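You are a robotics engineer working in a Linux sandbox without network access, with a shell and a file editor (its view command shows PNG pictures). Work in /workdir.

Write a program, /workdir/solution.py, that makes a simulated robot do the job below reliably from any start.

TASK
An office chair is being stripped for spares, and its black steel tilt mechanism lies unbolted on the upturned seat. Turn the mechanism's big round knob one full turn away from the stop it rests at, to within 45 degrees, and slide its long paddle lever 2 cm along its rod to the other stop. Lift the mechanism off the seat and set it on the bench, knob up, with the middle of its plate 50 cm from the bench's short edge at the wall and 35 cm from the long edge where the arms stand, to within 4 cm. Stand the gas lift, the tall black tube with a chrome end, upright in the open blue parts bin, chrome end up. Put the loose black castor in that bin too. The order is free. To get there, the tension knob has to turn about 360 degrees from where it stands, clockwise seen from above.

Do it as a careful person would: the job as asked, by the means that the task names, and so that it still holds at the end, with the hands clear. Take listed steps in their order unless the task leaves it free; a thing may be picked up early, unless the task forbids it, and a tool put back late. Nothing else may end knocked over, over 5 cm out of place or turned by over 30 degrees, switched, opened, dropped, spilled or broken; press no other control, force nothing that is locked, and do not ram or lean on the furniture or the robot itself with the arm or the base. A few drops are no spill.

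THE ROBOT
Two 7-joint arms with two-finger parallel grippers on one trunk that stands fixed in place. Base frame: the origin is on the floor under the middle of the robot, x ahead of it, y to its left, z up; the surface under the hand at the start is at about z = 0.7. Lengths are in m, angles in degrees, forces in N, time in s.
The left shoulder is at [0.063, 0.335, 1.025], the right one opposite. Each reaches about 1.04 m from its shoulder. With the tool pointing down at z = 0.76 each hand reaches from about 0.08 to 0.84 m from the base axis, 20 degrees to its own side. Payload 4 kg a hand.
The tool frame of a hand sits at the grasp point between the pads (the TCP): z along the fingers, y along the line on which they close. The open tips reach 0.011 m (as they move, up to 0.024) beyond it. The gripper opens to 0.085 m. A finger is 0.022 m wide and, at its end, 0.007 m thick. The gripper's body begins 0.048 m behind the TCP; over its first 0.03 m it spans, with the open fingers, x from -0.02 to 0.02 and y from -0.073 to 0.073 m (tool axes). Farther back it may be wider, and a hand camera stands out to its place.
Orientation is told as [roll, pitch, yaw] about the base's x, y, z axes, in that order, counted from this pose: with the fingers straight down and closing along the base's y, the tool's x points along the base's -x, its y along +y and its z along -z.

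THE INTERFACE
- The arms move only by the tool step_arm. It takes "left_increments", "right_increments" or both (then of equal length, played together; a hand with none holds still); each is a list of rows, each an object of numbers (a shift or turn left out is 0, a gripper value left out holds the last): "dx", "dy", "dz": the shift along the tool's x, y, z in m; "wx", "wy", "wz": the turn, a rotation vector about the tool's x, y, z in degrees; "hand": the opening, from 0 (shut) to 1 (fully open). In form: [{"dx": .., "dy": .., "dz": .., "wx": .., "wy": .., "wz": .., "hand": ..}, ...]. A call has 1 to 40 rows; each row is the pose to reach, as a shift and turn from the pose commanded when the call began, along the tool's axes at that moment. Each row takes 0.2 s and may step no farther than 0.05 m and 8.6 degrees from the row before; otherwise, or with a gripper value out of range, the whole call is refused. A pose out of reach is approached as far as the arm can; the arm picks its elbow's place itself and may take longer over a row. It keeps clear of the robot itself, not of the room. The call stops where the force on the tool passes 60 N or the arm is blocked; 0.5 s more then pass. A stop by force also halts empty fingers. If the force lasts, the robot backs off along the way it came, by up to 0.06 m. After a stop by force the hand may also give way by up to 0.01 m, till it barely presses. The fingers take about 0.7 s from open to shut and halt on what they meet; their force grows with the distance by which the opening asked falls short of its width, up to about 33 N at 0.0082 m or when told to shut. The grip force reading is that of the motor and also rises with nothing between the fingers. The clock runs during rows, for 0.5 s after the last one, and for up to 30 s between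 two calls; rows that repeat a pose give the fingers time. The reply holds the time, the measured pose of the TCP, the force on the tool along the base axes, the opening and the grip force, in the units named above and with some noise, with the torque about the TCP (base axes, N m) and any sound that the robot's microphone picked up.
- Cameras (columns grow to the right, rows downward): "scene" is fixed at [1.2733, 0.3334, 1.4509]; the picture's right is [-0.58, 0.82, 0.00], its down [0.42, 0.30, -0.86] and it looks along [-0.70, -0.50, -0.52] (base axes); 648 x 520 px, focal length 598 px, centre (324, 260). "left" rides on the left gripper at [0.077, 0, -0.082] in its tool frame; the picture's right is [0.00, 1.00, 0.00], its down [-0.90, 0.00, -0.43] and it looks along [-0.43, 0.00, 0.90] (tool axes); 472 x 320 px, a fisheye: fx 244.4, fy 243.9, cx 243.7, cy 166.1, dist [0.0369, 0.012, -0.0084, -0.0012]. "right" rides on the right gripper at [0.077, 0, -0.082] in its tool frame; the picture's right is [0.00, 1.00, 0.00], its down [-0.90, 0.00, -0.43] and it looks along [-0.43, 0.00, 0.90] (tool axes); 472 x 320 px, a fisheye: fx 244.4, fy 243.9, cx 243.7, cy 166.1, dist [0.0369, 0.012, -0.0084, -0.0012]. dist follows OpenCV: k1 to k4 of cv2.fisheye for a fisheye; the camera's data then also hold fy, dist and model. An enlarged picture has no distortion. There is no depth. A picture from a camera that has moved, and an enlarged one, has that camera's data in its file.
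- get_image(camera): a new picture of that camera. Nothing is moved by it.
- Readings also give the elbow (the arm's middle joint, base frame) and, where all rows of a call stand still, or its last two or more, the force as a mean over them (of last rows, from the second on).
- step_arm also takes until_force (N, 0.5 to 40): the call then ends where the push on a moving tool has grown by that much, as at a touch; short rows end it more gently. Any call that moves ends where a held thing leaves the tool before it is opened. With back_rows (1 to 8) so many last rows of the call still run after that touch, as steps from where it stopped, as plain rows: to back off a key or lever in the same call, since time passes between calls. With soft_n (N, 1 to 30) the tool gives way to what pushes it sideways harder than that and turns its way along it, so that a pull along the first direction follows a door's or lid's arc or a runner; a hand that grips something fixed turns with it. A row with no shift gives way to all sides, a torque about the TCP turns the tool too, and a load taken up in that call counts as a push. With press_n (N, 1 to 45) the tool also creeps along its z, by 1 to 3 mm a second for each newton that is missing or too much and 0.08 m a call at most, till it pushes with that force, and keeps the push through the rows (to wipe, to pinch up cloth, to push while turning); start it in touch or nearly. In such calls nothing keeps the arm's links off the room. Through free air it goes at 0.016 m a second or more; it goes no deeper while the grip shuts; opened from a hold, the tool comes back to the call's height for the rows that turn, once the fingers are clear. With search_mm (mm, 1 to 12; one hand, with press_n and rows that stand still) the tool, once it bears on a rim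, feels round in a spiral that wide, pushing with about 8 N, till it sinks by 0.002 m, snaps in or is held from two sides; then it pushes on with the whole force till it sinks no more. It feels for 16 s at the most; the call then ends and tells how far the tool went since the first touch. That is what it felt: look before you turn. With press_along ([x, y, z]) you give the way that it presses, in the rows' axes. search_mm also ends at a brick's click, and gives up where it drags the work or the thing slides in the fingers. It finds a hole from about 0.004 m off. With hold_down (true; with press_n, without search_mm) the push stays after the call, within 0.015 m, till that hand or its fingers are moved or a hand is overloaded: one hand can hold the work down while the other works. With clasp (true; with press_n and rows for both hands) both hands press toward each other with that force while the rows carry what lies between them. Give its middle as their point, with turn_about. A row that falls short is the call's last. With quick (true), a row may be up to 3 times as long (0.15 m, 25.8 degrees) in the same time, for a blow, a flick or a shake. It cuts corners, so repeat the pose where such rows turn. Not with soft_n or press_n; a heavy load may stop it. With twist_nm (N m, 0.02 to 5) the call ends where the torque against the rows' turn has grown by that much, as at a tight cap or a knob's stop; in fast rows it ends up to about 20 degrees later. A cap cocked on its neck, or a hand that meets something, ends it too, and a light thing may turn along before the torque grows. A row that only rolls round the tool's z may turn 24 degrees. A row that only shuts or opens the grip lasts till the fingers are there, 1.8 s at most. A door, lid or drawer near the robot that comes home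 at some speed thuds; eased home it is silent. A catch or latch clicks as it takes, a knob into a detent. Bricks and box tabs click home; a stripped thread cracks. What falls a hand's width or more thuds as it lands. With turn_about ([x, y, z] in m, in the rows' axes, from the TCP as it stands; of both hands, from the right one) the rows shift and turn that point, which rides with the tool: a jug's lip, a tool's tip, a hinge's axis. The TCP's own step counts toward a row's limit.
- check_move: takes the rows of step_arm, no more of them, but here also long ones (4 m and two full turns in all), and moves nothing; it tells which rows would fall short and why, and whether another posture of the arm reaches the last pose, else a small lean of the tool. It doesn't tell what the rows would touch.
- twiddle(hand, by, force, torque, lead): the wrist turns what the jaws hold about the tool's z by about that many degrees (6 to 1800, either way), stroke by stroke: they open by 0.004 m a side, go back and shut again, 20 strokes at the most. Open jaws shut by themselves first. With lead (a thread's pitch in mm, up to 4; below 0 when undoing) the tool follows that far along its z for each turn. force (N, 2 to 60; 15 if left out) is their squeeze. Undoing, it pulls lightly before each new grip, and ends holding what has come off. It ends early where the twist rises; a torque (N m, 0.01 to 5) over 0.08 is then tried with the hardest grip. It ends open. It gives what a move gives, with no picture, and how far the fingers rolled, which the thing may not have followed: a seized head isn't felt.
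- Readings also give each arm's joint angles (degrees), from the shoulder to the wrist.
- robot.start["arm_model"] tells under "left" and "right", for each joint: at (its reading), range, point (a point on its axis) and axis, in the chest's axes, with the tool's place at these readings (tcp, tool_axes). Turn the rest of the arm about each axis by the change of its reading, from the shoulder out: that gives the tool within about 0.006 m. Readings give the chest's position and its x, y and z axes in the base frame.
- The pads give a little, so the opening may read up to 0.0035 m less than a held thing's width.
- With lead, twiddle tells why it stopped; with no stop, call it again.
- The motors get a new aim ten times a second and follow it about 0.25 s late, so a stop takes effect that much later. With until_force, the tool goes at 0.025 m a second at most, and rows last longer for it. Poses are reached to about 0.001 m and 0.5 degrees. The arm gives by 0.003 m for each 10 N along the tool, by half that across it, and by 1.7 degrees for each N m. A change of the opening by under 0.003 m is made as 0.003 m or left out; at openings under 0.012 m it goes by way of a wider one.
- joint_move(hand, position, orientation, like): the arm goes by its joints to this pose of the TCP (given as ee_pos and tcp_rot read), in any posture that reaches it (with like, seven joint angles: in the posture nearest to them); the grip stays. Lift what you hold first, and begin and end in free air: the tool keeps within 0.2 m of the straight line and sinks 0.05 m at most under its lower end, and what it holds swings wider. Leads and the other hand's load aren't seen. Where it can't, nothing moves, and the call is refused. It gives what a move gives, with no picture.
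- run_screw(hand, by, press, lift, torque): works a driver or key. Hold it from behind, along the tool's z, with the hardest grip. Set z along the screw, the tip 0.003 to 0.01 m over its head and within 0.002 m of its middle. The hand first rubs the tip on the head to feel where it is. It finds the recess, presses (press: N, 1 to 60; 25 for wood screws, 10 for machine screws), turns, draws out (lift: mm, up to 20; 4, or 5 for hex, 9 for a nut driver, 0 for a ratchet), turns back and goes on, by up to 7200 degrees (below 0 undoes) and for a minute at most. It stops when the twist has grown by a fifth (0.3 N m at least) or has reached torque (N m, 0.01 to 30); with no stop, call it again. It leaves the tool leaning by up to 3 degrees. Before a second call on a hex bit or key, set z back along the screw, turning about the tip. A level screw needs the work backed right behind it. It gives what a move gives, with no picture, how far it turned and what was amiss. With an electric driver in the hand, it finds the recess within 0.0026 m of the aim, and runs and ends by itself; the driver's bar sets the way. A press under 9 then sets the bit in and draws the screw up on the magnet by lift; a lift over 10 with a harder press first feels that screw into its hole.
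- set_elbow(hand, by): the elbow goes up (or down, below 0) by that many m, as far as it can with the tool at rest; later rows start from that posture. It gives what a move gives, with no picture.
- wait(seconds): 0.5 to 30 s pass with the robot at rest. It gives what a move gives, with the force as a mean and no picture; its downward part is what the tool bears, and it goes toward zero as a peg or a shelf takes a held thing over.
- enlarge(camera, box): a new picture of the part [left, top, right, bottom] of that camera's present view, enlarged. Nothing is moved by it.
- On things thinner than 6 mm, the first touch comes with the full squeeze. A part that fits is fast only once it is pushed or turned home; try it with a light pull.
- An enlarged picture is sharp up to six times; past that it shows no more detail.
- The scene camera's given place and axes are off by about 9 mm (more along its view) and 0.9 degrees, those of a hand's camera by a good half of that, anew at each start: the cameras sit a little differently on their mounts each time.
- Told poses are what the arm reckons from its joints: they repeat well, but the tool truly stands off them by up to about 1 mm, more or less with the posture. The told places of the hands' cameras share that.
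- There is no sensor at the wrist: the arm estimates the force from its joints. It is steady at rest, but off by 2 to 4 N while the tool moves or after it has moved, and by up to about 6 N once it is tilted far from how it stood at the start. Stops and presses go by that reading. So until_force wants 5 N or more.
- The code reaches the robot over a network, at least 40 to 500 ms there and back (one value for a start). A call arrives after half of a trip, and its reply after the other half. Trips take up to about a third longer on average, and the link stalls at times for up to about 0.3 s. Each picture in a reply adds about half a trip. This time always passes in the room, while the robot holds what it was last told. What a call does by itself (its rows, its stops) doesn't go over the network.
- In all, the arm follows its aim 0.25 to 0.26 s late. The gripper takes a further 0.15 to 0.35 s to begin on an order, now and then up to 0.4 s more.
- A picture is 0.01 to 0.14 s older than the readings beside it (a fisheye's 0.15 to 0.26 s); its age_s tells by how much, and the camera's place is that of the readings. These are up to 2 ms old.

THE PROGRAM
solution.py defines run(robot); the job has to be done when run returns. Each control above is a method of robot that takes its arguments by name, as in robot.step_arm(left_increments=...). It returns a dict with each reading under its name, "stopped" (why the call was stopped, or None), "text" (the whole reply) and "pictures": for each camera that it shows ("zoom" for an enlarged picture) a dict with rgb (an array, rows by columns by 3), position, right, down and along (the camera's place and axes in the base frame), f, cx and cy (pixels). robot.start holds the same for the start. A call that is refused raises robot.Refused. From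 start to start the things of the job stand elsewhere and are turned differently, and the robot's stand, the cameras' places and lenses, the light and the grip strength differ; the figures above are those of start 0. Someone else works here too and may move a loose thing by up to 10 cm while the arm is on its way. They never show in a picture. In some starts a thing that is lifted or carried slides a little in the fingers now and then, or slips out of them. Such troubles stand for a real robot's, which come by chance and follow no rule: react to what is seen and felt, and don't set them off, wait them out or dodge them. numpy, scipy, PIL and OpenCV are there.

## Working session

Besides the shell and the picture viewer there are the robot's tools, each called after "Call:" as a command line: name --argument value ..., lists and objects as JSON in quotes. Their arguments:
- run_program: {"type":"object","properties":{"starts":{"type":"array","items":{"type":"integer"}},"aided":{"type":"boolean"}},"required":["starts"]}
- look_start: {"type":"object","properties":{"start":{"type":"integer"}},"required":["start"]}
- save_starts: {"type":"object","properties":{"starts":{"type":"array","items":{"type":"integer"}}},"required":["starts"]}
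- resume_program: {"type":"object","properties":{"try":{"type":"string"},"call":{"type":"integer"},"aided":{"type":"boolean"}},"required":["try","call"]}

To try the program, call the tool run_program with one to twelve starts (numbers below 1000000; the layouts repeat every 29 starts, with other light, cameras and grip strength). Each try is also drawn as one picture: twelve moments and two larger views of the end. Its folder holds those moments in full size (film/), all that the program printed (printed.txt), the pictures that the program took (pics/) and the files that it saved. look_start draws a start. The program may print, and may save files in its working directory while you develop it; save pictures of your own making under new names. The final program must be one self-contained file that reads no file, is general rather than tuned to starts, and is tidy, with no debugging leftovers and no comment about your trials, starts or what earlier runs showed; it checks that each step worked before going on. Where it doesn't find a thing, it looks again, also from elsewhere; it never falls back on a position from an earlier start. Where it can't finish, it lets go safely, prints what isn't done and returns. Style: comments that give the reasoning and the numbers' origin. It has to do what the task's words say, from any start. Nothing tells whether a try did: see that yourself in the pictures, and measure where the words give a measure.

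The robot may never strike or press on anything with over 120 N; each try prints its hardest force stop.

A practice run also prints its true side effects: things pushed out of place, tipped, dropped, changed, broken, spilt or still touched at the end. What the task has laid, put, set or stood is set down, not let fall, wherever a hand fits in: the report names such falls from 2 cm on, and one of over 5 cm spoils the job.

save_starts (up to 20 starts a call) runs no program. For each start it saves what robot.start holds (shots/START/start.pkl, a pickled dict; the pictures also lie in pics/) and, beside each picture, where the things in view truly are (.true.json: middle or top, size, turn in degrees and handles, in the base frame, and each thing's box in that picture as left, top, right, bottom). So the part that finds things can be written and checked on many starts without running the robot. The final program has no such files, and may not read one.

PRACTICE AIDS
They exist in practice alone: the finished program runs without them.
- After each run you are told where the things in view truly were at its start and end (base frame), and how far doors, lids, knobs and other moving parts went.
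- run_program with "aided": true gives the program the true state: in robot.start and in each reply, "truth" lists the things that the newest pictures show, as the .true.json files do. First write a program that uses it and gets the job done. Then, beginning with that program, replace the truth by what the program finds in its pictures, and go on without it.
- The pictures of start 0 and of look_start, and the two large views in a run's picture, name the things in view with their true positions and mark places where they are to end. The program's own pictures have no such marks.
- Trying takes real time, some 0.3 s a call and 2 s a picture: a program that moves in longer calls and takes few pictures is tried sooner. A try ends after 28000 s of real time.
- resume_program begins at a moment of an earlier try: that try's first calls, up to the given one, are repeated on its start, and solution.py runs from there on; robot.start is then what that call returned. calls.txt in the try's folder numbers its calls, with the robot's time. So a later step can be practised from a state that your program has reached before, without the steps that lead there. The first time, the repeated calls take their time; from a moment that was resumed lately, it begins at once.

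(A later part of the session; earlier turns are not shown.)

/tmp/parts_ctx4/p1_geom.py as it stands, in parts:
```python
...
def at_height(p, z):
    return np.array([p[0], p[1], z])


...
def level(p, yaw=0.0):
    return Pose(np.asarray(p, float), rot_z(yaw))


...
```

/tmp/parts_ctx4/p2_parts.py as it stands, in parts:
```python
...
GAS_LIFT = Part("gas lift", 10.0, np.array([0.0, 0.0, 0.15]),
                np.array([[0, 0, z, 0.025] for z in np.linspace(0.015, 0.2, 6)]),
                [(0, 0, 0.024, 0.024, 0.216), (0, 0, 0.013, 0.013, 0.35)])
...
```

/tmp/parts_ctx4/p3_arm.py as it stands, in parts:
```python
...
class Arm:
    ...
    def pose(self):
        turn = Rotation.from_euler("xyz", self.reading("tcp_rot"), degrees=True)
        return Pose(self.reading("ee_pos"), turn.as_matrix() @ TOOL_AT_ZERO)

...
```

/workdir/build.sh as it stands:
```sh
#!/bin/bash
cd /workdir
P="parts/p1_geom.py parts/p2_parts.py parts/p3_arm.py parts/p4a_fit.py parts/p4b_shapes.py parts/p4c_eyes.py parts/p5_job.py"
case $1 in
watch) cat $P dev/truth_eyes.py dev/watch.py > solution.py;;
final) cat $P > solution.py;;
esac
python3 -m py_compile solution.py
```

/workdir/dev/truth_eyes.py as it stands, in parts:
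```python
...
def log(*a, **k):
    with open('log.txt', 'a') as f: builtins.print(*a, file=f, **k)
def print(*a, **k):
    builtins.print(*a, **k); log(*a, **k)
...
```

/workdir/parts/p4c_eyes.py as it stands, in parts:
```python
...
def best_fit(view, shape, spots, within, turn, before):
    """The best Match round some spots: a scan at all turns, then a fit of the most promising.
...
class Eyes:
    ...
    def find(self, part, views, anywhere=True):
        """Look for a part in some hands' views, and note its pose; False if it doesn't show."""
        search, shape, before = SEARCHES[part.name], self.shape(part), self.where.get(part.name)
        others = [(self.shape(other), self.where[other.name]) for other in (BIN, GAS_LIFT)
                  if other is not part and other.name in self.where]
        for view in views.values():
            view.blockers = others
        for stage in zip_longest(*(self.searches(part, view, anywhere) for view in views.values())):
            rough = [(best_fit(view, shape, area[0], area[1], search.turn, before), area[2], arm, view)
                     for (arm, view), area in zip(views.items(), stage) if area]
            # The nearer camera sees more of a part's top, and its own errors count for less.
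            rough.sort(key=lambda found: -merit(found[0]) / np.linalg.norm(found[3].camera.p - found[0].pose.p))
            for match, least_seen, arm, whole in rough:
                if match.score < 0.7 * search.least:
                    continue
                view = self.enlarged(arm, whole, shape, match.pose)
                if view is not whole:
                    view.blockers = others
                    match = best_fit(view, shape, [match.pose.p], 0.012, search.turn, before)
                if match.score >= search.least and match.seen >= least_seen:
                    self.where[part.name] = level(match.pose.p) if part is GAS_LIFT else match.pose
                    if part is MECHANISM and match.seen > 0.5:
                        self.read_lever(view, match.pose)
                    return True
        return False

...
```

```bash
cd /workdir && python3 - <<'EOF'
p='parts/p4c_eyes.py'; s=open(p).read()
a='''                    self.where[part.name] = level(match.pose.p) if part is GAS_LIFT else match.pose
'''
b='''                    support = min((spot[2] for spot in spots), key=lambda z: abs(z - match.pose.p[2]))
                    self.where[part.name] = level(at_height(match.pose.p, support), match.pose.yaw * (part is not GAS_LIFT))
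'''
assert a in s; s=s.replace(a,b)
a='''            rough = [(best_fit(view, shape, area[0], area[1], search.turn, before), area[2], arm, view)
'''
b='''            rough = [(best_fit(view, shape, area[0], area[1], search.turn, before), area, arm, view)
'''
assert a in s; s=s.replace(a,b)
s=s.replace("for match, least_seen, arm, whole in rough:","for match, (spots, _, least_seen), arm, whole in rough:")
open(p,'w').write(s)
EOF
cat > dev/summ.py <<'EOF'
"""Summary of watch runs: summ.py glob"""
import sys,re,glob,numpy as np
from collections import defaultdict
E=defaultdict(list)
for d in sorted(sum([glob.glob(g) for g in sys.argv[1:]],[])):
    L=open(d+'/log.txt').read().split('\n'); out=[]; fits=[]; goal=''; tr={}
    for l in L:
        if l.startswith('      fit'): fits.append(l)
        if 'GOAL' in l: goal=l.strip()
        if l.startswith('        truth'): tr.update(eval(l[14:]))
        m=re.match(r'    FIND (.*) any=(\d) n=(\d) (.*?) cpu',l)
        if m:
            e=re.match(r'e \[(.*)\] (\S+)',m[4])
            if not e: out.append(l.strip()+' '+fits[-1].split()[-8 if 0 else 0]+' '+re.search(r'p\d+\S+',fits[-1])[0] if fits else l)
            else:
                v=[float(x) for x in e[1].split()]+[float(e[2])]; sc=re.search(r'score (\S+) seen (\S+)',fits[-1]); tag=re.search(r'p\d+\S+',fits[-1])[0]
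                E[m[1],m[2],m[3]].append(v+[float(sc[1]),float(sc[2])])
                if np.hypot(*v[:2])>13 or abs(v[3])>7: out.append(l.strip()+' '+tag+' '+sc[0])
            s=re.search(r'slide (\S+)/(\S+)',l)
            if s and s[2]!='None' and abs(float(s[1])-float(s[2]))>0.003: out.append('LEVER '+s[0])
            fits=[]
        elif l and not l.startswith((' ','STEP','END','All done')): out.append(l[:170])
    steps=''.join({'bin_castor':'c','move_mechanism':'m','slide_lever':'l','turn_knob':'k','bin_gas_lift':'g','survey':''}[l.split()[1]] for l in L if l.startswith('STEP'))
    print(d[5:],steps,goal,L[-2],{k:tr[k] for k in ('knob',) if k in tr})
    for o in out: print('     ',o)
np.set_printoptions(precision=2,suppress=True,linewidth=200)
for k,v in sorted(E.items()):
    v=np.array(v); print(k,len(v),'mean',v[:,:4].mean(0),'sd',v[:,:4].std(0),'score min/5%',v[:,4].min(),np.percentile(v[:,4],5).round(2),'seen',v[:,5].min())
EOF
./build.sh watch; ./py dev/summ.py 'runs/014*'; grep -E "truth.*mech" runs/014_start0/log.txt | tail -6 | cut -c1-150
```

```text
014_start0 cmlkgg GOAL e [ 5. -3.  0.] END cpu 55 {'knob': (358.3,)}
      Trying to stand the gas lift in the bin: the right arm stopped short: stopped (right hand): the held thing left the tool; the commanded pose is now the measured one
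014_start30 cmlkg GOAL e [ 6. -2.  0.] END cpu 51 {'knob': (359.7,)}
('bin', '1', '1') 4 mean [-1.25 -1.25  0.75 -0.5 ] sd [1.3  3.77 0.83 0.5 ] score min/5% 0.53 0.53 seen 0.84
('bin', '1', '2') 13 mean [-1.38 -3.62  0.46  0.  ] sd [1.44 0.92 0.84 0.  ] score min/5% 0.54 0.55 seen 0.85
('castor', '0', '1') 2 mean [-3.  0. -1.  0.] sd [1. 1. 0. 0.] score min/5% 0.8 0.8 seen 1.0
('castor', '1', '2') 13 mean [-1.   -3.54  1.15  0.08] sd [1.75 2.1  0.66 1.73] score min/5% 0.75 0.76 seen 1.0
('gas lift', '0', '1') 3 mean [-0.67  0.   -3.33  0.  ] sd [0.47 0.   0.94 0.  ] score min/5% 0.66 0.67 seen 1.0
('gas lift', '1', '2') 13 mean [ 2.77 -4.23 -1.62  0.  ] sd [1.19 0.7  1.69 0.  ] score min/5% 0.6 0.62 seen 1.0
('tilt mechanism', '0', '1') 6 mean [ 0.17 -1.33  1.83  0.67] sd [1.86 2.36 0.9  0.94] score min/5% 0.41 0.42 seen 0.44
('tilt mechanism', '1', '2') 13 mean [ 0.31 -1.    2.46  0.31] sd [3.54 2.29 1.5  0.46] score min/5% 0.47 0.49 seen 0.98
        truth {'mech': (0.609, 0.281, 0.767, -21.0, 6)}
        truth {'mech': (0.604, 0.283, 0.751, -21.0, 2)}
        truth {'mech': (0.605, 0.286, 0.733, -20.0, 0)}
        truth {'mech': (0.606, 0.283, 0.733, -21.0, 0), 'lever': (0.02,)}
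        truth {'mech': (0.604, 0.282, 0.733, -22.0, 0), 'knob': (181.5,)}
        truth {'mech': (0.604, 0.281, 0.733, -24.0, 0), 'knob': (358.3,)}
```

Call:
run_program --starts '[40,41,42,43,44,45,46,47,48,49,50,51]' --aided true

```text
start 40: the program ran to its end; ended at 339 s after 148 calls; force stops 0; side effects: none; picture: runs/015_start40/film.png
truly, at the start (base frame, m): tension knob middle [0.874, -0.122, 0.823], turned to 0.0 degrees (shut 0.0, open 720.0); tilt lock lever middle [0.676, -0.212, 0.776], slid to 0.0 (shut 0.0, open 0.02); tilt mechanism middle [0.874, -0.177, 0.792], turned -90.0 degrees; assembly bench top [0.638, 0.2, 0.7], turned -90.0 degrees; spare gas lift middle [0.308, -0.366, 0.872], turned -149.0 degrees; blue parts bin middle [0.425, -0.221, 0.762], turned -81.0 degrees; spare castor middle [0.406, 0.153, 0.727], turned -90.0 degrees; valve button of the spare gas lift middle [0.308, -0.366, 1.049], slid to -0.0 (shut 0.0, open 0.003)
truly, at the end (base frame, m): tension knob middle [0.546, 0.356, 0.764], turned to 357.3 degrees (shut 0.0, open 720.0); tilt lock lever middle [0.524, 0.12, 0.721], slid to 0.02 (shut 0.0, open 0.02); tilt mechanism middle [0.595, 0.331, 0.733], turned -28.0 degrees; assembly bench top [0.638, 0.2, 0.7], turned -90.0 degrees; spare gas lift middle [0.49, -0.195, 0.876], turned -141.0 degrees; blue parts bin middle [0.425, -0.221, 0.762], turned -81.0 degrees; spare castor middle [0.402, -0.217, 0.731], turned -164.0 degrees; valve button of the spare gas lift middle [0.49, -0.195, 1.052], slid to -0.0 (shut 0.0, open 0.003)
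truly, parts that move: tension knob turns from 0 (shut) to 720 (open) degrees: 0 at the start, 0 to 357.3 on the way, 357.3 at the end; tilt lock lever slides from 0 (shut) to 20 (open) mm: 0 at the start, 0 to 20 on the way, 20 at the end; valve button of the spare gas lift slides from 0 (shut) to 3 (open) mm: -0 at the start, -0 to -0 on the way, -0 at the end; spare castor wheel turns from 0 (shut) to 360 (open) degrees: 0 at the start, -1.8 to 0.6 on the way, -1.3 at the end
All done.

start 41: the program ran to its end; ended at 332 s after 171 calls; force stops 0; side effects: none; picture: runs/015_start41/film.png
truly, at the start (base frame, m): tension knob middle [0.824, -0.172, 0.823], turned to 0.0 degrees (shut 0.0, open 720.0); tilt lock lever middle [0.626, -0.262, 0.776], slid to 0.0 (shut 0.0, open 0.02); tilt mechanism middle [0.824, -0.227, 0.792], turned -90.0 degrees; assembly bench top [0.588, 0.15, 0.7], turned -90.0 degrees; spare gas lift middle [0.344, -0.406, 0.872], turned 23.0 degrees; blue parts bin middle [0.386, -0.18, 0.762], turned -96.0 degrees; spare castor middle [0.356, 0.103, 0.727], turned -90.0 degrees; valve button of the spare gas lift middle [0.344, -0.406, 1.049], slid to -0.0 (shut 0.0, open 0.003); spare castor wheel middle [0.388, 0.1, 0.727], turned to 0.0 degrees (shut 0.0, open 360.0)
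truly, at the end (base frame, m): tension knob middle [0.501, 0.305, 0.764], turned to 357.8 degrees (shut 0.0, open 720.0); tilt lock lever middle [0.537, 0.071, 0.721], slid to 0.02 (shut 0.0, open 0.02); tilt mechanism middle [0.555, 0.292, 0.733], turned -14.0 degrees; assembly bench top [0.588, 0.15, 0.7], turned -90.0 degrees; spare gas lift middle [0.33, -0.17, 0.876], turned 35.0 degrees; blue parts bin middle [0.386, -0.18, 0.762], turned -96.0 degrees; spare castor middle [0.412, -0.162, 0.731], turned -157.0 degrees; valve button of the spare gas lift middle [0.33, -0.17, 1.052], slid to -0.0 (shut 0.0, open 0.003)
truly, parts that move: tension knob turns from 0 (shut) to 720 (open) degrees: 0 at the start, 0 to 357.9 on the way, 357.8 at the end; tilt lock lever slides from 0 (shut) to 20 (open) mm: 0 at the start, 0 to 20 on the way, 20 at the end; valve button of the spare gas lift slides from 0 (shut) to 3 (open) mm: -0 at the start, -0 to -0 on the way, -0 at the end; spare castor wheel turns from 0 (shut) to 360 (open) degrees: 0 at the start, -0.7 to 0.5 on the way, 0.5 at the end
Trying to stand the gas lift in the bin: the right arm stopped short: stopped (right hand): the held thing left the tool; the commanded pose is now the measured one
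All done.

start 42: the program ran to its end; ended at 405 s after 179 calls; force stops 0; side effects: none; picture: runs/015_start42/film.png
truly, at the start (base frame, m): tension knob middle [0.874, -0.072, 0.823], turned to 0.0 degrees (shut 0.0, open 720.0); tilt lock lever middle [0.676, -0.162, 0.776], slid to 0.0 (shut 0.0, open 0.02); tilt mechanism middle [0.874, -0.127, 0.792], turned -90.0 degrees; assembly bench top [0.638, 0.25, 0.7], turned -90.0 degrees; spare gas lift middle [0.432, -0.377, 0.872], turned 162.0 degrees; blue parts bin middle [0.349, 0.012, 0.762], turned -61.0 degrees; spare castor middle [0.406, 0.203, 0.727], turned -90.0 degrees; valve button of the spare gas lift middle [0.432, -0.377, 1.049], slid to -0.0 (shut 0.0, open 0.003)
truly, at the end (base frame, m): tension knob middle [0.554, 0.432, 0.764], turned to 365.8 degrees (shut 0.0, open 720.0); tilt lock lever middle [0.528, 0.197, 0.721], slid to 0.02 (shut 0.0, open 0.02); tilt mechanism middle [0.602, 0.406, 0.733], turned -29.0 degrees; assembly bench top [0.638, 0.25, 0.7], turned -90.0 degrees; spare gas lift middle [0.404, 0.025, 0.876], turned 171.0 degrees; blue parts bin middle [0.349, 0.012, 0.762], turned -61.0 degrees; spare castor middle [0.299, -0.01, 0.731], turned -81.0 degrees; valve button of the spare gas lift middle [0.404, 0.025, 1.052], slid to -0.0 (shut 0.0, open 0.003)
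truly, parts that move: tension knob turns from 0 (shut) to 720 (open) degrees: 0 at the start, 0 to 365.8 on the way, 365.8 at the end; tilt lock lever slides from 0 (shut) to 20 (open) mm: 0 at the start, 0 to 20 on the way, 20 at the end; valve button of the spare gas lift slides from 0 (shut) to 3 (open) mm: -0 at the start, -0 to -0 on the way, -0 at the end; spare castor wheel turns from 0 (shut) to 360 (open) degrees: 0 at the start, 0 to 3 on the way, 2.8 at the end
All done.

start 43: the program ran to its end; ended at 349 s after 177 calls; force stops 0; side effects: none; picture: runs/015_start43/film.png
truly, at the start (base frame, m): tension knob middle [0.874, -0.122, 0.823], turned to 0.0 degrees (shut 0.0, open 720.0); tilt lock lever middle [0.676, -0.212, 0.776], slid to 0.0 (shut 0.0, open 0.02); tilt mechanism middle [0.874, -0.177, 0.792], turned -90.0 degrees; assembly bench top [0.638, 0.2, 0.7], turned -90.0 degrees; spare gas lift middle [0.512, -0.286, 0.872], turned -55.0 degrees; blue parts bin middle [0.414, -0.088, 0.762], turned -179.0 degrees; spare castor middle [0.406, 0.153, 0.727], turned -90.0 degrees; valve button of the spare gas lift middle [0.512, -0.286, 1.049], slid to -0.0 (shut 0.0, open 0.003)
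truly, at the end (base frame, m): tension knob middle [0.542, 0.347, 0.764], turned to 363.4 degrees (shut 0.0, open 720.0); tilt lock lever middle [0.531, 0.11, 0.721], slid to 0.02 (shut 0.0, open 0.02); tilt mechanism middle [0.592, 0.323, 0.733], turned -25.0 degrees; assembly bench top [0.638, 0.2, 0.7], turned -90.0 degrees; spare gas lift middle [0.414, -0.13, 0.876], turned -45.0 degrees; blue parts bin middle [0.414, -0.088, 0.762], turned -179.0 degrees; spare castor middle [0.395, -0.044, 0.731], turned -101.0 degrees; valve button of the spare gas lift middle [0.414, -0.13, 1.052], slid to -0.0 (shut 0.0, open 0.003)
truly, parts that move: tension knob turns from 0 (shut) to 720 (open) degrees: 0 at the start, 0 to 363.4 on the way, 363.4 at the end; tilt lock lever slides from 0 (shut) to 20 (open) mm: 0 at the start, 0 to 20 on the way, 20 at the end; valve button of the spare gas lift slides from 0 (shut) to 3 (open) mm: -0 at the start, -0 to -0 on the way, -0 at the end; spare castor wheel turns from 0 (shut) to 360 (open) degrees: 0 at the start, 0 to 0.8 on the way, 0.8 at the end
Trying to set the tilt mechanism at its place on the bench: the right arm stopped short: stopped (right hand): the held thing left the tool; the commanded pose is now the measured one
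Trying to stand the gas lift in the bin: the right arm stopped short: stopped (right hand): the held thing left the tool; the commanded pose is now the measured one
All done.

start 44: the program ran to its end; ended at 373 s after 187 calls; force stops 0; side effects: none; picture: runs/015_start44/film.png
truly, at the start (base frame, m): tension knob middle [0.824, -0.122, 0.823], turned to 0.0 degrees (shut 0.0, open 720.0); tilt lock lever middle [0.626, -0.212, 0.776], slid to 0.0 (shut 0.0, open 0.02); tilt mechanism middle [0.824, -0.177, 0.792], turned -90.0 degrees; assembly bench top [0.588, 0.2, 0.7], turned -90.0 degrees; spare gas lift middle [0.293, -0.218, 0.872], turned -127.0 degrees; blue parts bin middle [0.38, -0.018, 0.762], turned -71.0 degrees; spare castor middle [0.356, 0.153, 0.727], turned -90.0 degrees; valve button of the spare gas lift middle [0.293, -0.218, 1.049], slid to -0.0 (shut 0.0, open 0.003); spare castor wheel middle [0.388, 0.15, 0.727], turned to 0.0 degrees (shut 0.0, open 360.0)
truly, at the end (base frame, m): tension knob middle [0.492, 0.336, 0.764], turned to 360.9 degrees (shut 0.0, open 720.0); tilt lock lever middle [0.58, 0.116, 0.721], slid to 0.02 (shut 0.0, open 0.02); tilt mechanism middle [0.547, 0.335, 0.733], turned -1.0 degrees; assembly bench top [0.588, 0.2, 0.7], turned -90.0 degrees; spare gas lift middle [0.431, -0.004, 0.876], turned -127.0 degrees; blue parts bin middle [0.38, -0.018, 0.762], turned -71.0 degrees; spare castor middle [0.354, -0.05, 0.731], turned 10.0 degrees; valve button of the spare gas lift middle [0.431, -0.004, 1.052], slid to -0.0 (shut 0.0, open 0.003)
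truly, parts that move: tension knob turns from 0 (shut) to 720 (open) degrees: 0 at the start, 0 to 360.9 on the way, 360.9 at the end; tilt lock lever slides from 0 (shut) to 20 (open) mm: 0 at the start, 0 to 20 on the way, 20 at the end; valve button of the spare gas lift slides from 0 (shut) to 3 (open) mm: -0 at the start, -0 to -0 on the way, -0 at the end; spare castor wheel turns from 0 (shut) to 360 (open) degrees: 0 at the start, -0.4 to 0 on the way, -0.3 at the end
All done.

start 45: the program ran to its end; ended at 310 s after 145 calls; force stops 0; side effects: none; picture: runs/015_start45/film.png
truly, at the start (base frame, m): tension knob middle [0.874, -0.172, 0.823], turned to 0.0 degrees (shut 0.0, open 720.0); tilt lock lever middle [0.676, -0.262, 0.776], slid to 0.0 (shut 0.0, open 0.02); tilt mechanism middle [0.874, -0.227, 0.792], turned -90.0 degrees; assembly bench top [0.638, 0.15, 0.7], turned -90.0 degrees; spare gas lift middle [0.401, -0.375, 0.872], turned 60.0 degrees; blue parts bin middle [0.353, -0.117, 0.762], turned -146.0 degrees; spare castor middle [0.406, 0.103, 0.727], turned -90.0 degrees; valve button of the spare gas lift middle [0.401, -0.375, 1.049], slid to -0.0 (shut 0.0, open 0.003); spare castor wheel middle [0.438, 0.1, 0.727], turned to 0.0 degrees (shut 0.0, open 360.0)
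truly, at the end (base frame, m): tension knob middle [0.539, 0.314, 0.764], turned to 357.4 degrees (shut 0.0, open 720.0); tilt lock lever middle [0.55, 0.078, 0.721], slid to 0.02 (shut 0.0, open 0.02); tilt mechanism middle [0.59, 0.296, 0.733], turned -20.0 degrees; assembly bench top [0.638, 0.15, 0.7], turned -90.0 degrees; spare gas lift middle [0.375, -0.167, 0.876], turned 60.0 degrees; blue parts bin middle [0.353, -0.117, 0.762], turned -146.0 degrees; spare castor middle [0.322, -0.096, 0.731], turned -64.0 degrees; valve button of the spare gas lift middle [0.375, -0.167, 1.052], slid to -0.0 (shut 0.0, open 0.003)
truly, parts that move: tension knob turns from 0 (shut) to 720 (open) degrees: 0 at the start, 0 to 357.4 on the way, 357.4 at the end; tilt lock lever slides from 0 (shut) to 20 (open) mm: 0 at the start, 0 to 20 on the way, 20 at the end; valve button of the spare gas lift slides from 0 (shut) to 3 (open) mm: -0 at the start, -0 to -0 on the way, -0 at the end; spare castor wheel turns from 0 (shut) to 360 (open) degrees: 0 at the start, -1.9 to 0 on the way, -1.1 at the end
All done.

start 46: the program ran to its end; ended at 388 s after 178 calls; force stops 0; side effects: none; picture: runs/015_start46/film.png
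truly, at the start (base frame, m): tension knob middle [0.874, -0.121, 0.823], turned to 0.0 degrees (shut 0.0, open 720.0); tilt lock lever middle [0.676, -0.212, 0.776], slid to 0.0 (shut 0.0, open 0.02); tilt mechanism middle [0.874, -0.177, 0.792], turned -90.0 degrees; assembly bench top [0.638, 0.2, 0.7], turned -90.0 degrees; spare gas lift middle [0.533, -0.421, 0.872], turned 13.0 degrees; blue parts bin middle [0.432, -0.034, 0.762], turned -161.0 degrees; spare castor middle [0.406, 0.153, 0.727], turned -90.0 degrees; valve button of the spare gas lift middle [0.533, -0.421, 1.049], slid to -0.0 (shut 0.0, open 0.003); spare castor wheel middle [0.437, 0.15, 0.727], turned to 0.0 degrees (shut 0.0, open 360.0)
truly, at the end (base frame, m): tension knob middle [0.553, 0.37, 0.764], turned to 362.0 degrees (shut 0.0, open 720.0); tilt lock lever middle [0.601, 0.138, 0.721], slid to 0.02 (shut 0.0, open 0.02); tilt mechanism middle [0.607, 0.36, 0.733], turned -11.0 degrees; assembly bench top [0.638, 0.2, 0.7], turned -90.0 degrees; spare gas lift middle [0.452, -0.077, 0.876], turned 23.0 degrees; blue parts bin middle [0.432, -0.034, 0.762], turned -161.0 degrees; spare castor middle [0.395, 0.024, 0.731], turned -161.0 degrees; valve button of the spare gas lift middle [0.452, -0.077, 1.052], slid to -0.0 (shut 0.0, open 0.003)
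truly, parts that move: tension knob turns from 0 (shut) to 720 (open) degrees: 0 at the start, 0 to 362 on the way, 362 at the end; tilt lock lever slides from 0 (shut) to 20 (open) mm: 0 at the start, 0 to 20 on the way, 20 at the end; valve button of the spare gas lift slides from 0 (shut) to 3 (open) mm: -0 at the start, -0 to -0 on the way, -0 at the end; spare castor wheel turns from 0 (shut) to 360 (open) degrees: 0 at the start, 0 to 6.6 on the way, 6.5 at the end
All done.

start 47: the program ran to its end; ended at 410 s after 194 calls; force stops 0; side effects: none; picture: runs/015_start47/film.png
truly, at the start (base frame, m): tension knob middle [0.824, -0.072, 0.823], turned to 0.0 degrees (shut 0.0, open 720.0); tilt lock lever middle [0.626, -0.162, 0.776], slid to 0.0 (shut 0.0, open 0.02); tilt mechanism middle [0.824, -0.127, 0.792], turned -90.0 degrees; assembly bench top [0.588, 0.25, 0.7], turned -90.0 degrees; spare gas lift middle [0.237, -0.181, 0.872], turned 158.0 degrees; blue parts bin middle [0.279, 0.009, 0.762], turned -18.0 degrees; spare castor middle [0.356, 0.203, 0.727], turned -90.0 degrees; valve button of the spare gas lift middle [0.237, -0.181, 1.049], slid to -0.0 (shut 0.0, open 0.003); spare castor wheel middle [0.388, 0.2, 0.727], turned to 0.0 degrees (shut 0.0, open 360.0)
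truly, at the end (base frame, m): tension knob middle [0.564, 0.467, 0.764], turned to 362.1 degrees (shut 0.0, open 720.0); tilt lock lever middle [0.35, 0.422, 0.721], slid to 0.0 (shut 0.0, open 0.02); tilt mechanism middle [0.552, 0.414, 0.733], turned -102.0 degrees; assembly bench top [0.588, 0.25, 0.7], turned -90.0 degrees; spare gas lift middle [0.279, 0.086, 0.876], turned 151.0 degrees; blue parts bin middle [0.279, 0.009, 0.762], turned -18.0 degrees; spare castor middle [0.262, -0.008, 0.731], turned -98.0 degrees; valve button of the spare gas lift middle [0.279, 0.086, 1.052], slid to -0.0 (shut 0.0, open 0.003)
truly, parts that move: tension knob turns from 0 (shut) to 720 (open) degrees: 0 at the start, 0 to 362.1 on the way, 362.1 at the end; tilt lock lever slides from 0 (shut) to 20 (open) mm: 0 at the start, 0 to 0 on the way, 0 at the end; valve button of the spare gas lift slides from 0 (shut) to 3 (open) mm: -0 at the start, -0 to -0 on the way, -0 at the end; spare castor wheel turns from 0 (shut) to 360 (open) degrees: 0 at the start, -0.6 to 0 on the way, -0.6 at the end
Trying to slide the lever to its other stop: no hand can get at the tilt mechanism
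Trying to slide the lever to its other stop: no hand can get at the tilt mechanism
Trying to slide the lever to its other stop: no hand can get at the tilt mechanism
Trying to slide the lever to its other stop: no hand can get at the tilt mechanism
Trying to slide the lever to its other stop: no hand can get at the tilt mechanism
Trying to slide the lever to its other stop: no hand can get at the tilt mechanism
Not done: slide the lever to its other stop

start 48: the program ran to its end; ended at 356 s after 173 calls; force stops 0; side effects: none; picture: runs/015_start48/film.png
truly, at the start (base frame, m): tension knob middle [0.924, -0.172, 0.823], turned to 0.0 degrees (shut 0.0, open 720.0); tilt lock lever middle [0.726, -0.262, 0.776], slid to 0.0 (shut 0.0, open 0.02); tilt mechanism middle [0.924, -0.227, 0.792], turned -90.0 degrees; assembly bench top [0.688, 0.15, 0.7], turned -90.0 degrees; spare gas lift middle [0.517, -0.402, 0.872], turned 4.0 degrees; blue parts bin middle [0.462, -0.224, 0.762], turned -2.0 degrees; spare castor middle [0.456, 0.103, 0.727], turned -90.0 degrees; valve button of the spare gas lift middle [0.517, -0.402, 1.049], slid to -0.0 (shut 0.0, open 0.003); spare castor wheel middle [0.488, 0.1, 0.727], turned to 0.0 degrees (shut 0.0, open 360.0)
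truly, at the end (base frame, m): tension knob middle [0.606, 0.329, 0.764], turned to 357.7 degrees (shut 0.0, open 720.0); tilt lock lever middle [0.548, 0.1, 0.721], slid to 0.02 (shut 0.0, open 0.02); tilt mechanism middle [0.65, 0.296, 0.733], turned -37.0 degrees; assembly bench top [0.688, 0.15, 0.7], turned -90.0 degrees; spare gas lift middle [0.454, -0.176, 0.876], turned 11.0 degrees; blue parts bin middle [0.462, -0.224, 0.762], turned -2.0 degrees; spare castor middle [0.456, -0.261, 0.731], turned -79.0 degrees; valve button of the spare gas lift middle [0.454, -0.176, 1.052], slid to -0.0 (shut 0.0, open 0.003)
truly, parts that move: tension knob turns from 0 (shut) to 720 (open) degrees: 0 at the start, 0 to 357.7 on the way, 357.7 at the end; tilt lock lever slides from 0 (shut) to 20 (open) mm: 0 at the start, 0 to 20 on the way, 20 at the end; valve button of the spare gas lift slides from 0 (shut) to 3 (open) mm: -0 at the start, -0 to -0 on the way, -0 at the end; spare castor wheel turns from 0 (shut) to 360 (open) degrees: 0 at the start, -1.4 to 0 on the way, -1.4 at the end
Trying to stand the gas lift in the bin: the right arm stopped short: stopped (right hand): the held thing left the tool; the commanded pose is now the measured one
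All done.

start 49: the program ran to its end; ended at 295 s after 144 calls; force stops 0; side effects: none; picture: runs/015_start49/film.png
truly, at the start (base frame, m): tension knob middle [0.874, -0.122, 0.823], turned to 0.0 degrees (shut 0.0, open 720.0); tilt lock lever middle [0.676, -0.212, 0.776], slid to 0.0 (shut 0.0, open 0.02); tilt mechanism middle [0.874, -0.177, 0.792], turned -90.0 degrees; assembly bench top [0.638, 0.2, 0.7], turned -90.0 degrees; spare gas lift middle [0.393, -0.251, 0.872], turned -176.0 degrees; blue parts bin middle [0.344, -0.067, 0.762], turned 102.0 degrees; spare castor middle [0.406, 0.153, 0.727], turned -90.0 degrees; valve button of the spare gas lift middle [0.393, -0.251, 1.049], slid to -0.0 (shut 0.0, open 0.003); spare castor wheel middle [0.438, 0.15, 0.727], turned to 0.0 degrees (shut 0.0, open 360.0)
truly, at the end (base frame, m): tension knob middle [0.545, 0.355, 0.764], turned to 356.5 degrees (shut 0.0, open 720.0); tilt lock lever middle [0.524, 0.119, 0.721], slid to 0.02 (shut 0.0, open 0.02); tilt mechanism middle [0.594, 0.33, 0.733], turned -28.0 degrees; assembly bench top [0.638, 0.2, 0.7], turned -90.0 degrees; spare gas lift middle [0.281, -0.091, 0.876], turned 177.0 degrees; blue parts bin middle [0.344, -0.067, 0.762], turned 102.0 degrees; spare castor middle [0.36, -0.052, 0.731], turned -155.0 degrees; valve button of the spare gas lift middle [0.281, -0.091, 1.052], slid to -0.0 (shut 0.0, open 0.003)
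truly, parts that move: tension knob turns from 0 (shut) to 720 (open) degrees: 0 at the start, 0 to 356.5 on the way, 356.5 at the end; tilt lock lever slides from 0 (shut) to 20 (open) mm: 0 at the start, 0 to 20 on the way, 20 at the end; valve button of the spare gas lift slides from 0 (shut) to 3 (open) mm: -0 at the start, -0 to -0 on the way, -0 at the end; spare castor wheel turns from 0 (shut) to 360 (open) degrees: 0 at the start, -0.1 to 0 on the way, -0.1 at the end
All done.

start 50: the program ran to its end; ended at 412 s after 175 calls; force stops 0; side effects: none; picture: runs/015_start50/film.png
truly, at the start (base frame, m): tension knob middle [0.824, -0.121, 0.823], turned to 0.0 degrees (shut 0.0, open 720.0); tilt lock lever middle [0.626, -0.212, 0.776], slid to 0.0 (shut 0.0, open 0.02); tilt mechanism middle [0.824, -0.177, 0.792], turned -90.0 degrees; assembly bench top [0.588, 0.2, 0.7], turned -90.0 degrees; spare gas lift middle [0.389, -0.236, 0.872], turned -45.0 degrees; blue parts bin middle [0.315, -0.08, 0.762], turned 79.0 degrees; spare castor middle [0.356, 0.153, 0.727], turned -90.0 degrees; valve button of the spare gas lift middle [0.389, -0.236, 1.049], slid to -0.0 (shut 0.0, open 0.003); spare castor wheel middle [0.387, 0.15, 0.727], turned to 0.0 degrees (shut 0.0, open 360.0)
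truly, at the end (base frame, m): tension knob middle [0.492, 0.341, 0.764], turned to 358.3 degrees (shut 0.0, open 720.0); tilt lock lever middle [0.523, 0.106, 0.721], slid to 0.02 (shut 0.0, open 0.02); tilt mechanism middle [0.545, 0.327, 0.733], turned -15.0 degrees; assembly bench top [0.588, 0.2, 0.7], turned -90.0 degrees; spare gas lift middle [0.254, -0.07, 0.876], turned -40.0 degrees; blue parts bin middle [0.315, -0.08, 0.762], turned 79.0 degrees; spare castor middle [0.332, -0.066, 0.731], turned -164.0 degrees; valve button of the spare gas lift middle [0.254, -0.07, 1.052], slid to -0.0 (shut 0.0, open 0.003)
truly, parts that move: tension knob turns from 0 (shut) to 720 (open) degrees: 0 at the start, 0 to 358.3 on the way, 358.3 at the end; tilt lock lever slides from 0 (shut) to 20 (open) mm: 0 at the start, 0 to 20 on the way, 20 at the end; valve button of the spare gas lift slides from 0 (shut) to 3 (open) mm: -0 at the start, -0 to -0 on the way, -0 at the end; spare castor wheel turns from 0 (shut) to 360 (open) degrees: 0 at the start, 0 to 0.6 on the way, 0.6 at the end
Trying to set the tilt mechanism at its place on the bench: the right arm stopped short: stopped (right hand): the held thing left the tool; the commanded pose is now the measured one
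All done.

start 51: the program ran to its end; ended at 433 s after 218 calls; force stops 0; side effects: none; picture: runs/015_start51/film.png
truly, at the start (base frame, m): tension knob middle [0.824, -0.121, 0.823], turned to 0.0 degrees (shut 0.0, open 720.0); tilt lock lever middle [0.626, -0.212, 0.776], slid to 0.0 (shut 0.0, open 0.02); tilt mechanism middle [0.824, -0.177, 0.792], turned -90.0 degrees; assembly bench top [0.588, 0.2, 0.7], turned -90.0 degrees; spare gas lift middle [0.468, -0.249, 0.872], turned 95.0 degrees; blue parts bin middle [0.373, -0.024, 0.762], turned 113.0 degrees; spare castor middle [0.356, 0.153, 0.727], turned -90.0 degrees; valve button of the spare gas lift middle [0.468, -0.249, 1.049], slid to -0.0 (shut 0.0, open 0.003); spare castor wheel middle [0.387, 0.15, 0.727], turned to 0.0 degrees (shut 0.0, open 360.0)
truly, at the end (base frame, m): tension knob middle [0.502, 0.341, 0.764], turned to 364.9 degrees (shut 0.0, open 720.0); tilt lock lever middle [0.566, 0.113, 0.721], slid to 0.02 (shut 0.0, open 0.02); tilt mechanism middle [0.556, 0.334, 0.733], turned -7.0 degrees; assembly bench top [0.588, 0.2, 0.7], turned -90.0 degrees; spare gas lift middle [0.334, -0.061, 0.876], turned 98.0 degrees; blue parts bin middle [0.373, -0.024, 0.762], turned 113.0 degrees; spare castor middle [0.38, 0.003, 0.731], turned -127.0 degrees; valve button of the spare gas lift middle [0.334, -0.061, 1.052], slid to -0.0 (shut 0.0, open 0.003)
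truly, parts that move: tension knob turns from 0 (shut) to 720 (open) degrees: 0 at the start, 0 to 364.9 on the way, 364.9 at the end; tilt lock lever slides from 0 (shut) to 20 (open) mm: 0 at the start, 0 to 20 on the way, 20 at the end; valve button of the spare gas lift slides from 0 (shut) to 3 (open) mm: -0 at the start, -0 to -0 on the way, -0 at the end; spare castor wheel turns from 0 (shut) to 360 (open) degrees: 0 at the start, -0.2 to 0 on the way, -0.2 at the end
Trying to set the tilt mechanism at its place on the bench: the right arm stopped short: stopped (right hand): the arm was blocked (upper arm on something outside); the commanded pose is now the measured one
All done.
```

```bash
cd /workdir; ./py dev/summ.py 'runs/015*' | cut -c1-190
```

```text
015_start40 cmlkg GOAL e [ 3. -0.  0.] END cpu 52 {'knob': (356.8,)}
015_start41 cmlkgg GOAL e [ 6. -2.  0.] END cpu 58 {'knob': (357.9,)}
      FIND bin any=1 n=2 e [7 1 0] 180 cpu 0.7 p003_leftZ score 0.53 seen 1.00
      FIND bin any=1 n=1 e [7 1 0] -180 cpu 0.3 p010_leftZ score 0.49 seen 0.95
      LEVER slide 0.0033/0.0
      Trying to stand the gas lift in the bin: the right arm stopped short: stopped (right hand): the held thing left the tool; the commanded pose is now the measured one
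015_start42 cmmlkg GOAL e [2. 5. 0.] END cpu 60 {'knob': (365.3,)}
015_start43 cmlkgg GOAL e [ 2. -7.  0.] END cpu 85 {'knob': (363.4,)}
      Trying to set the tilt mechanism at its place on the bench: the right arm stopped short: stopped (right hand): the held thing left the tool; the commanded pose is now the
      FIND castor any=1 n=2 e [-1  7  1] -84 cpu 0.3 p022_rightZ score 0.70 seen 1.00
      FIND castor any=1 n=2 e [-1  7  1] -84 cpu 0.3 p031_rightZ score 0.69 seen 1.00
      FIND castor any=1 n=2 e [-1  7  1] -84 cpu 0.3 p038_rightZ score 0.71 seen 1.00
      Trying to stand the gas lift in the bin: the right arm stopped short: stopped (right hand): the held thing left the tool; the commanded pose is now the measured one
      FIND castor any=1 n=2 e [-1  7  1] -84 cpu 0.3 p046_rightZ score 0.66 seen 1.00
015_start44 cmmlkg GOAL e [-5. -7.  0.] END cpu 69 {'knob': (360.9,)}
015_start45 cmlkg GOAL e [ 3. -6.  0.] END cpu 60 {'knob': (357.4,)}
015_start46 cmmlkg GOAL e [ 6. 10.  0.] END cpu 74 {'knob': (361.8,)}
      FIND castor any=1 n=2 e [4 7 0] 157 cpu 0.4 p005_leftZ score 0.69 seen 1.00
015_start47 cmllllllkg GOAL e [ 5. 14.  0.] END cpu 78 {'knob': (362.1,)}
      Trying to slide the lever to its other stop: no hand can get at the tilt mechanism
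      Trying to slide the lever to its other stop: no hand can get at the tilt mechanism
      Trying to slide the lever to its other stop: no hand can get at the tilt mechanism
      Trying to slide the lever to its other stop: no hand can get at the tilt mechanism
      Trying to slide the lever to its other stop: no hand can get at the tilt mechanism
      Trying to slide the lever to its other stop: no hand can get at the tilt mechanism
      Not done: slide the lever to its other stop
015_start48 cmlkgg GOAL e [ 6. -2.  0.] END cpu 73 {'knob': (357.7,)}
      Trying to stand the gas lift in the bin: the right arm stopped short: stopped (right hand): the held thing left the tool; the commanded pose is now the measured one
015_start49 cmlkg GOAL e [-2. -4.  0.] END cpu 48 {'knob': (356.5,)}
      LEVER slide 0.0152/0.02
015_start50 cmmlkg GOAL e [-4. -3.  0.] END cpu 80 {'knob': (358.3,)}
      Trying to set the tilt mechanism at its place on the bench: the right arm stopped short: stopped (right hand): the held thing left the tool; the commanded pose is now the
015_start51 cmmlkg GOAL e [ 6. -4.  0.] END cpu 81 {'knob': (364.9,)}
      Trying to set the tilt mechanism at its place on the bench: the right arm stopped short: stopped (right hand): the arm was blocked (upper arm on something outside); the c
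('bin', '1', '1') 24 mean [ 1.04  2.33  0.   -7.46] sd [ 4.41  2.87  0.   35.98] score min/5% 0.33 0.41 seen 0.56
('bin', '1', '2') 85 mean [0.45 2.61 0.   2.06] sd [ 3.82  3.85  0.   19.42] score min/5% 0.36 0.44 seen 0.81
('castor', '0', '1') 13 mean [-1.15  0.23  0.   -0.38] sd [1.46 1.31 0.   0.92] score min/5% 0.79 0.8 seen 1.0
('castor', '1', '2') 85 mean [ 0.35  2.52  0.51 -2.73] sd [ 3.13  4.13  1.29 24.84] score min/5% 0.63 0.66 seen 0.77
('gas lift', '0', '1') 16 mean [ 0.31 -0.12  0.    0.  ] sd [1.61 1.87 0.   0.  ] score min/5% 0.58 0.6 seen 1.0
('gas lift', '1', '2') 85 mean [2.31 1.96 0.14 0.  ] sd [2.51 3.5  0.35 0.  ] score min/5% 0.41 0.45 seen 0.73
('tilt mechanism', '0', '1') 47 mean [ 0.55 -0.17  0.04  0.43] sd [1.7  2.13 0.2  0.82] score min/5% 0.38 0.42 seen 0.23
('tilt mechanism', '1', '2') 85 mean [0.32 1.02 0.02 0.46] sd [4.54 3.08 0.15 0.6 ] score min/5% 0.43 0.48 seen 0.84
```

```bash
cd /workdir && for s in 41 43 48 50; do echo == $s; grep -v -E "fit |FIND" runs/015_start$s/log.txt | grep -B4 -A2 "left the tool; the commanded pose is now the measured one$" | grep -v "^Trying" | cut -c1-170; done
```

```text
== 41
  124  253.5 joint r [0.3454, -0.4059, 0.9849] [0, 55, -100] F [1.3, 1.0, -0.6] T [0.2, 0.26, 0.17] w 0.0853 0.0 q [-63, 29, -13, 110, 146, -84, -34] 
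  125  255.8 step_ r [0.3453, -0.4057, 0.9849] [0, 55, -100] F [0.4, 0.9, -0.3] T [0.29, 0.23, 0.15] w 0.0263 32.4 q [-62, 29, -12, 110, 146, -84, -34] 
  126  257.3 joint r [0.3453, -0.4058, 1.075] [0, 55, -100] F [-0.3, 0.3, -11.3] T [0.33, 0.25, -0.12] w 0.0263 31.4 q [-66, 20, -16, 103, 146, -96, -43] 
        truth {'gas': (0.345, -0.407, 0.963, 23.0, 0)}
  127  258.9 joint r [0.3454, -0.4061, 1.1644] [0, 55, -100] F [1.5, 1.6, -0.8] T [0.24, 0.33, 0.11] w 0.0 25.5 q [-69, 15, -20, 92, 142, -109, -53] stopped (right hand):
        truth {'gas': (0.345, -0.409, 0.873, 22.0, 0)}
  128  260.5 wait r [0.3456, -0.406, 1.1635] [0, 55, -100] F [1.1, 1.4, -0.9] T [0.23, 0.32, 0.08] w 0.0 25.9 q [-69, 15, -20, 92, 142, -108, -53] 
  129  261.7 step_ r [0.3456, -0.406, 1.1635] [0, 55, -100] F [1.2, 1.3, -0.8] T [0.22, 0.31, 0.07] w 0.0158 0.1 q [-69, 15, -20, 92, 142, -108, -53] 
== 43
   54  128.4 joint r [0.5738, 0.3282, 0.941] [-52, 65, -173] F [-5.3, 0.3, -14.2] T [0.36, 0.64, -0.55] w 0.0564 34.3 q [83, 84, 84, 88, 20, -65, -112] 
        truth {'mech': (0.61, 0.321, 0.886, -19.0, 24)}
   55  129.4 joint r [0.5738, 0.328, 0.9096] [-52, 64, -173] F [-4.7, 0.2, -14.3] T [0.27, 0.72, -0.39] w 0.0564 33.8 q [84, 92, 88, 87, 15, -66, -116] 
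        truth {'mech': (0.609, 0.32, 0.855, -19.0, 24)}
   56  130.9 joint r [0.5732, 0.3287, 0.8906] [-53, 65, -174] F [-5.1, -0.4, -0.3] T [0.15, 0.29, -0.55] w 0.0268 1.6 q [84, 93, 86, 87, 12, -65, -113] stopped (right han
        truth {'mech': (0.593, 0.33, 0.733, -20.0, 0)}
   57  132.4 wait r [0.5735, 0.3296, 0.8891] [-52, 65, -174] F [-5.5, -0.3, 0.3] T [0.14, 0.25, -0.56] w 0.0 28.9 q [84, 93, 86, 87, 12, -65, -113] 
   58  134.4 step_ r [0.573, 0.329, 0.8848] [-53, 65, -174] F [-5.0, 0.0, 0.6] T [0.04, 0.35, -0.56] w 0.0161 0.1 q [84, 93, 86, 87, 11, -65, -112] 
--
  126  274.7 joint r [0.4905, -0.2722, 1.038] [0, 55, 140] F [-3.8, -1.7, 0.4] T [0.34, -0.19, 0.39] w 0.0853 0.0 q [66, 14, 28, 121, 64, 55, -123] 
  127  275.7 joint r [0.5014, -0.28, 1.0112] [0, 55, 140] F [-3.1, -2.5, 0.8] T [0.45, -0.16, 0.46] w 0.0853 0.1 q [58, 17, 21, 123, 68, 52, -129] 
  128  276.8 joint r [0.5119, -0.2889, 0.9844] [0, 55, 140] F [-3.3, -2.0, 0.8] T [0.4, -0.1, 0.35] w 0.0853 0.1 q [53, 21, 19, 125, 74, 49, -135] 
  129  278.5 step_ r [0.5121, -0.2885, 0.985] [0, 55, 140] F [-3.7, -1.8, 1.0] T [0.5, -0.2, 0.61] w 0.0265 35.7 q [53, 21, 19, 124, 73, 49, -134] 
  130  280.4 joint r [0.5168, -0.288, 1.077] [0, 57, 140] F [-4.2, -0.4, 2.6] T [0.39, 0.0, 0.33] w 0.0 27.0 q [66, 12, 33, 117, 63, 55, -115] stopped (right hand): the h
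        truth {'gas': (0.523, -0.29, 0.873, -55.0, 0)}
  131  281.9 wait r [0.5165, -0.2878, 1.0764] [0, 57, 140] F [-4.2, -1.0, 2.4] T [0.45, -0.02, 0.39] w 0.0 26.5 q [66, 12, 33, 117, 64, 55, -115] 
  132  283.1 step_ r [0.5165, -0.2877, 1.0764] [0, 57, 140] F [-4.3, -0.9, 2.4] T [0.44, -0.05, 0.39] w 0.0161 0.1 q [66, 12, 33, 117, 64, 55, -115] 
== 48
  128  288.6 joint r [0.5022, -0.4271, 1.0379] [0, 55, -120] F [-0.8, 0.2, 0.6] T [0.25, 0.17, -0.18] w 0.0853 0.1 q [-35, 27, 15, 99, 122, -86, -49] 
  129  289.5 joint r [0.5084, -0.415, 1.0113] [0, 55, -120] F [-1.8, 0.8, 1.7] T [-0.12, 0.11, -0.28] w 0.0853 0.1 q [-34, 29, 14, 102, 121, -82, -46] 
  130  290.9 joint r [0.5158, -0.4027, 0.9848] [0, 55, -120] F [-1.2, 1.4, 2.2] T [-0.1, 0.25, -0.26] w 0.0853 0.2 q [-41, 31, 1, 104, 123, -74, -46] 
  131  292.5 step_ r [0.516, -0.4029, 0.9849] [0, 55, -120] F [-0.8, 0.7, 2.4] T [-0.06, 0.2, -0.28] w 0.0264 34.7 q [-41, 31, 1, 104, 123, -74, -46] 
  132  294.2 joint r [0.5165, -0.4032, 1.0991] [0, 55, -120] F [-0.6, 1.5, 1.8] T [-0.06, 0.18, -0.29] w 0.0 28.4 q [-40, 22, 2, 94, 126, -85, -62] stopped (right hand): 
        truth {'gas': (0.515, -0.404, 0.873, 4.0, 0)}
  133  295.8 wait r [0.5164, -0.4034, 1.0986] [0, 55, -120] F [-0.9, 1.6, 2.0] T [-0.1, 0.18, -0.33] w 0.0 28.0 q [-40, 22, 2, 94, 126, -85, -62] 
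  134  296.9 step_ r [0.5164, -0.4034, 1.0986] [0, 55, -120] F [-0.9, 1.6, 2.0] T [-0.09, 0.18, -0.33] w 0.0159 0.0 q [-40, 22, 2, 94, 126, -85, -62] 
== 50
   50  140.2 joint r [0.7876, -0.115, 0.8716] [0, 74, 168] F [-4.2, -1.3, -4.7] T [-0.17, -0.92, 0.23] w 0.0852 0.3 q [52, 65, 33, 92, -60, -35, 6] 
   51  141.4 joint r [0.8048, -0.1186, 0.8483] [0, 74, 168] F [-4.9, -1.8, -4.8] T [-0.22, -1.11, 0.38] w 0.0852 0.1 q [53, 70, 39, 88, -59, -30, 0] 
   52  142.7 joint r [0.8229, -0.1216, 0.8244] [0, 74, 168] F [-3.8, -0.3, -4.7] T [-0.23, -1.05, 0.24] w 0.0852 0.0 q [54, 76, 45, 84, -60, -26, -5] 
   53  145.1 step_ r [0.8227, -0.1211, 0.8243] [0, 74, 168] F [-4.7, 0.3, -5.1] T [-0.15, -0.98, 0.38] w 0.0567 37.0 q [54, 76, 45, 84, -60, -26, -5] 
   54  147.2 joint r [0.8209, -0.1464, 0.8601] [-35, 71, 133] F [-4.3, -2.5, -4.2] T [-0.04, -0.99, 0.43] w 0.0 20.7 q [51, 70, 42, 90, -44, -30, -24] stopped (right hand
        truth {'mech': (0.822, -0.194, 0.791, -93.0, 1)}
   55  149.0 wait r [0.8208, -0.1457, 0.8601] [-35, 71, 133] F [-5.8, -1.6, -5.0] T [-0.09, -1.14, 0.37] w 0.0 24.5 q [51, 70, 42, 90, -44, -30, -24] 
   56  150.4 step_ r [0.8208, -0.1457, 0.8601] [-35, 71, 133] F [-5.7, -1.7, -5.0] T [-0.1, -1.16, 0.38] w 0.0159 0.1 q [51, 70, 42, 90, -44, -30, -24] 
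```

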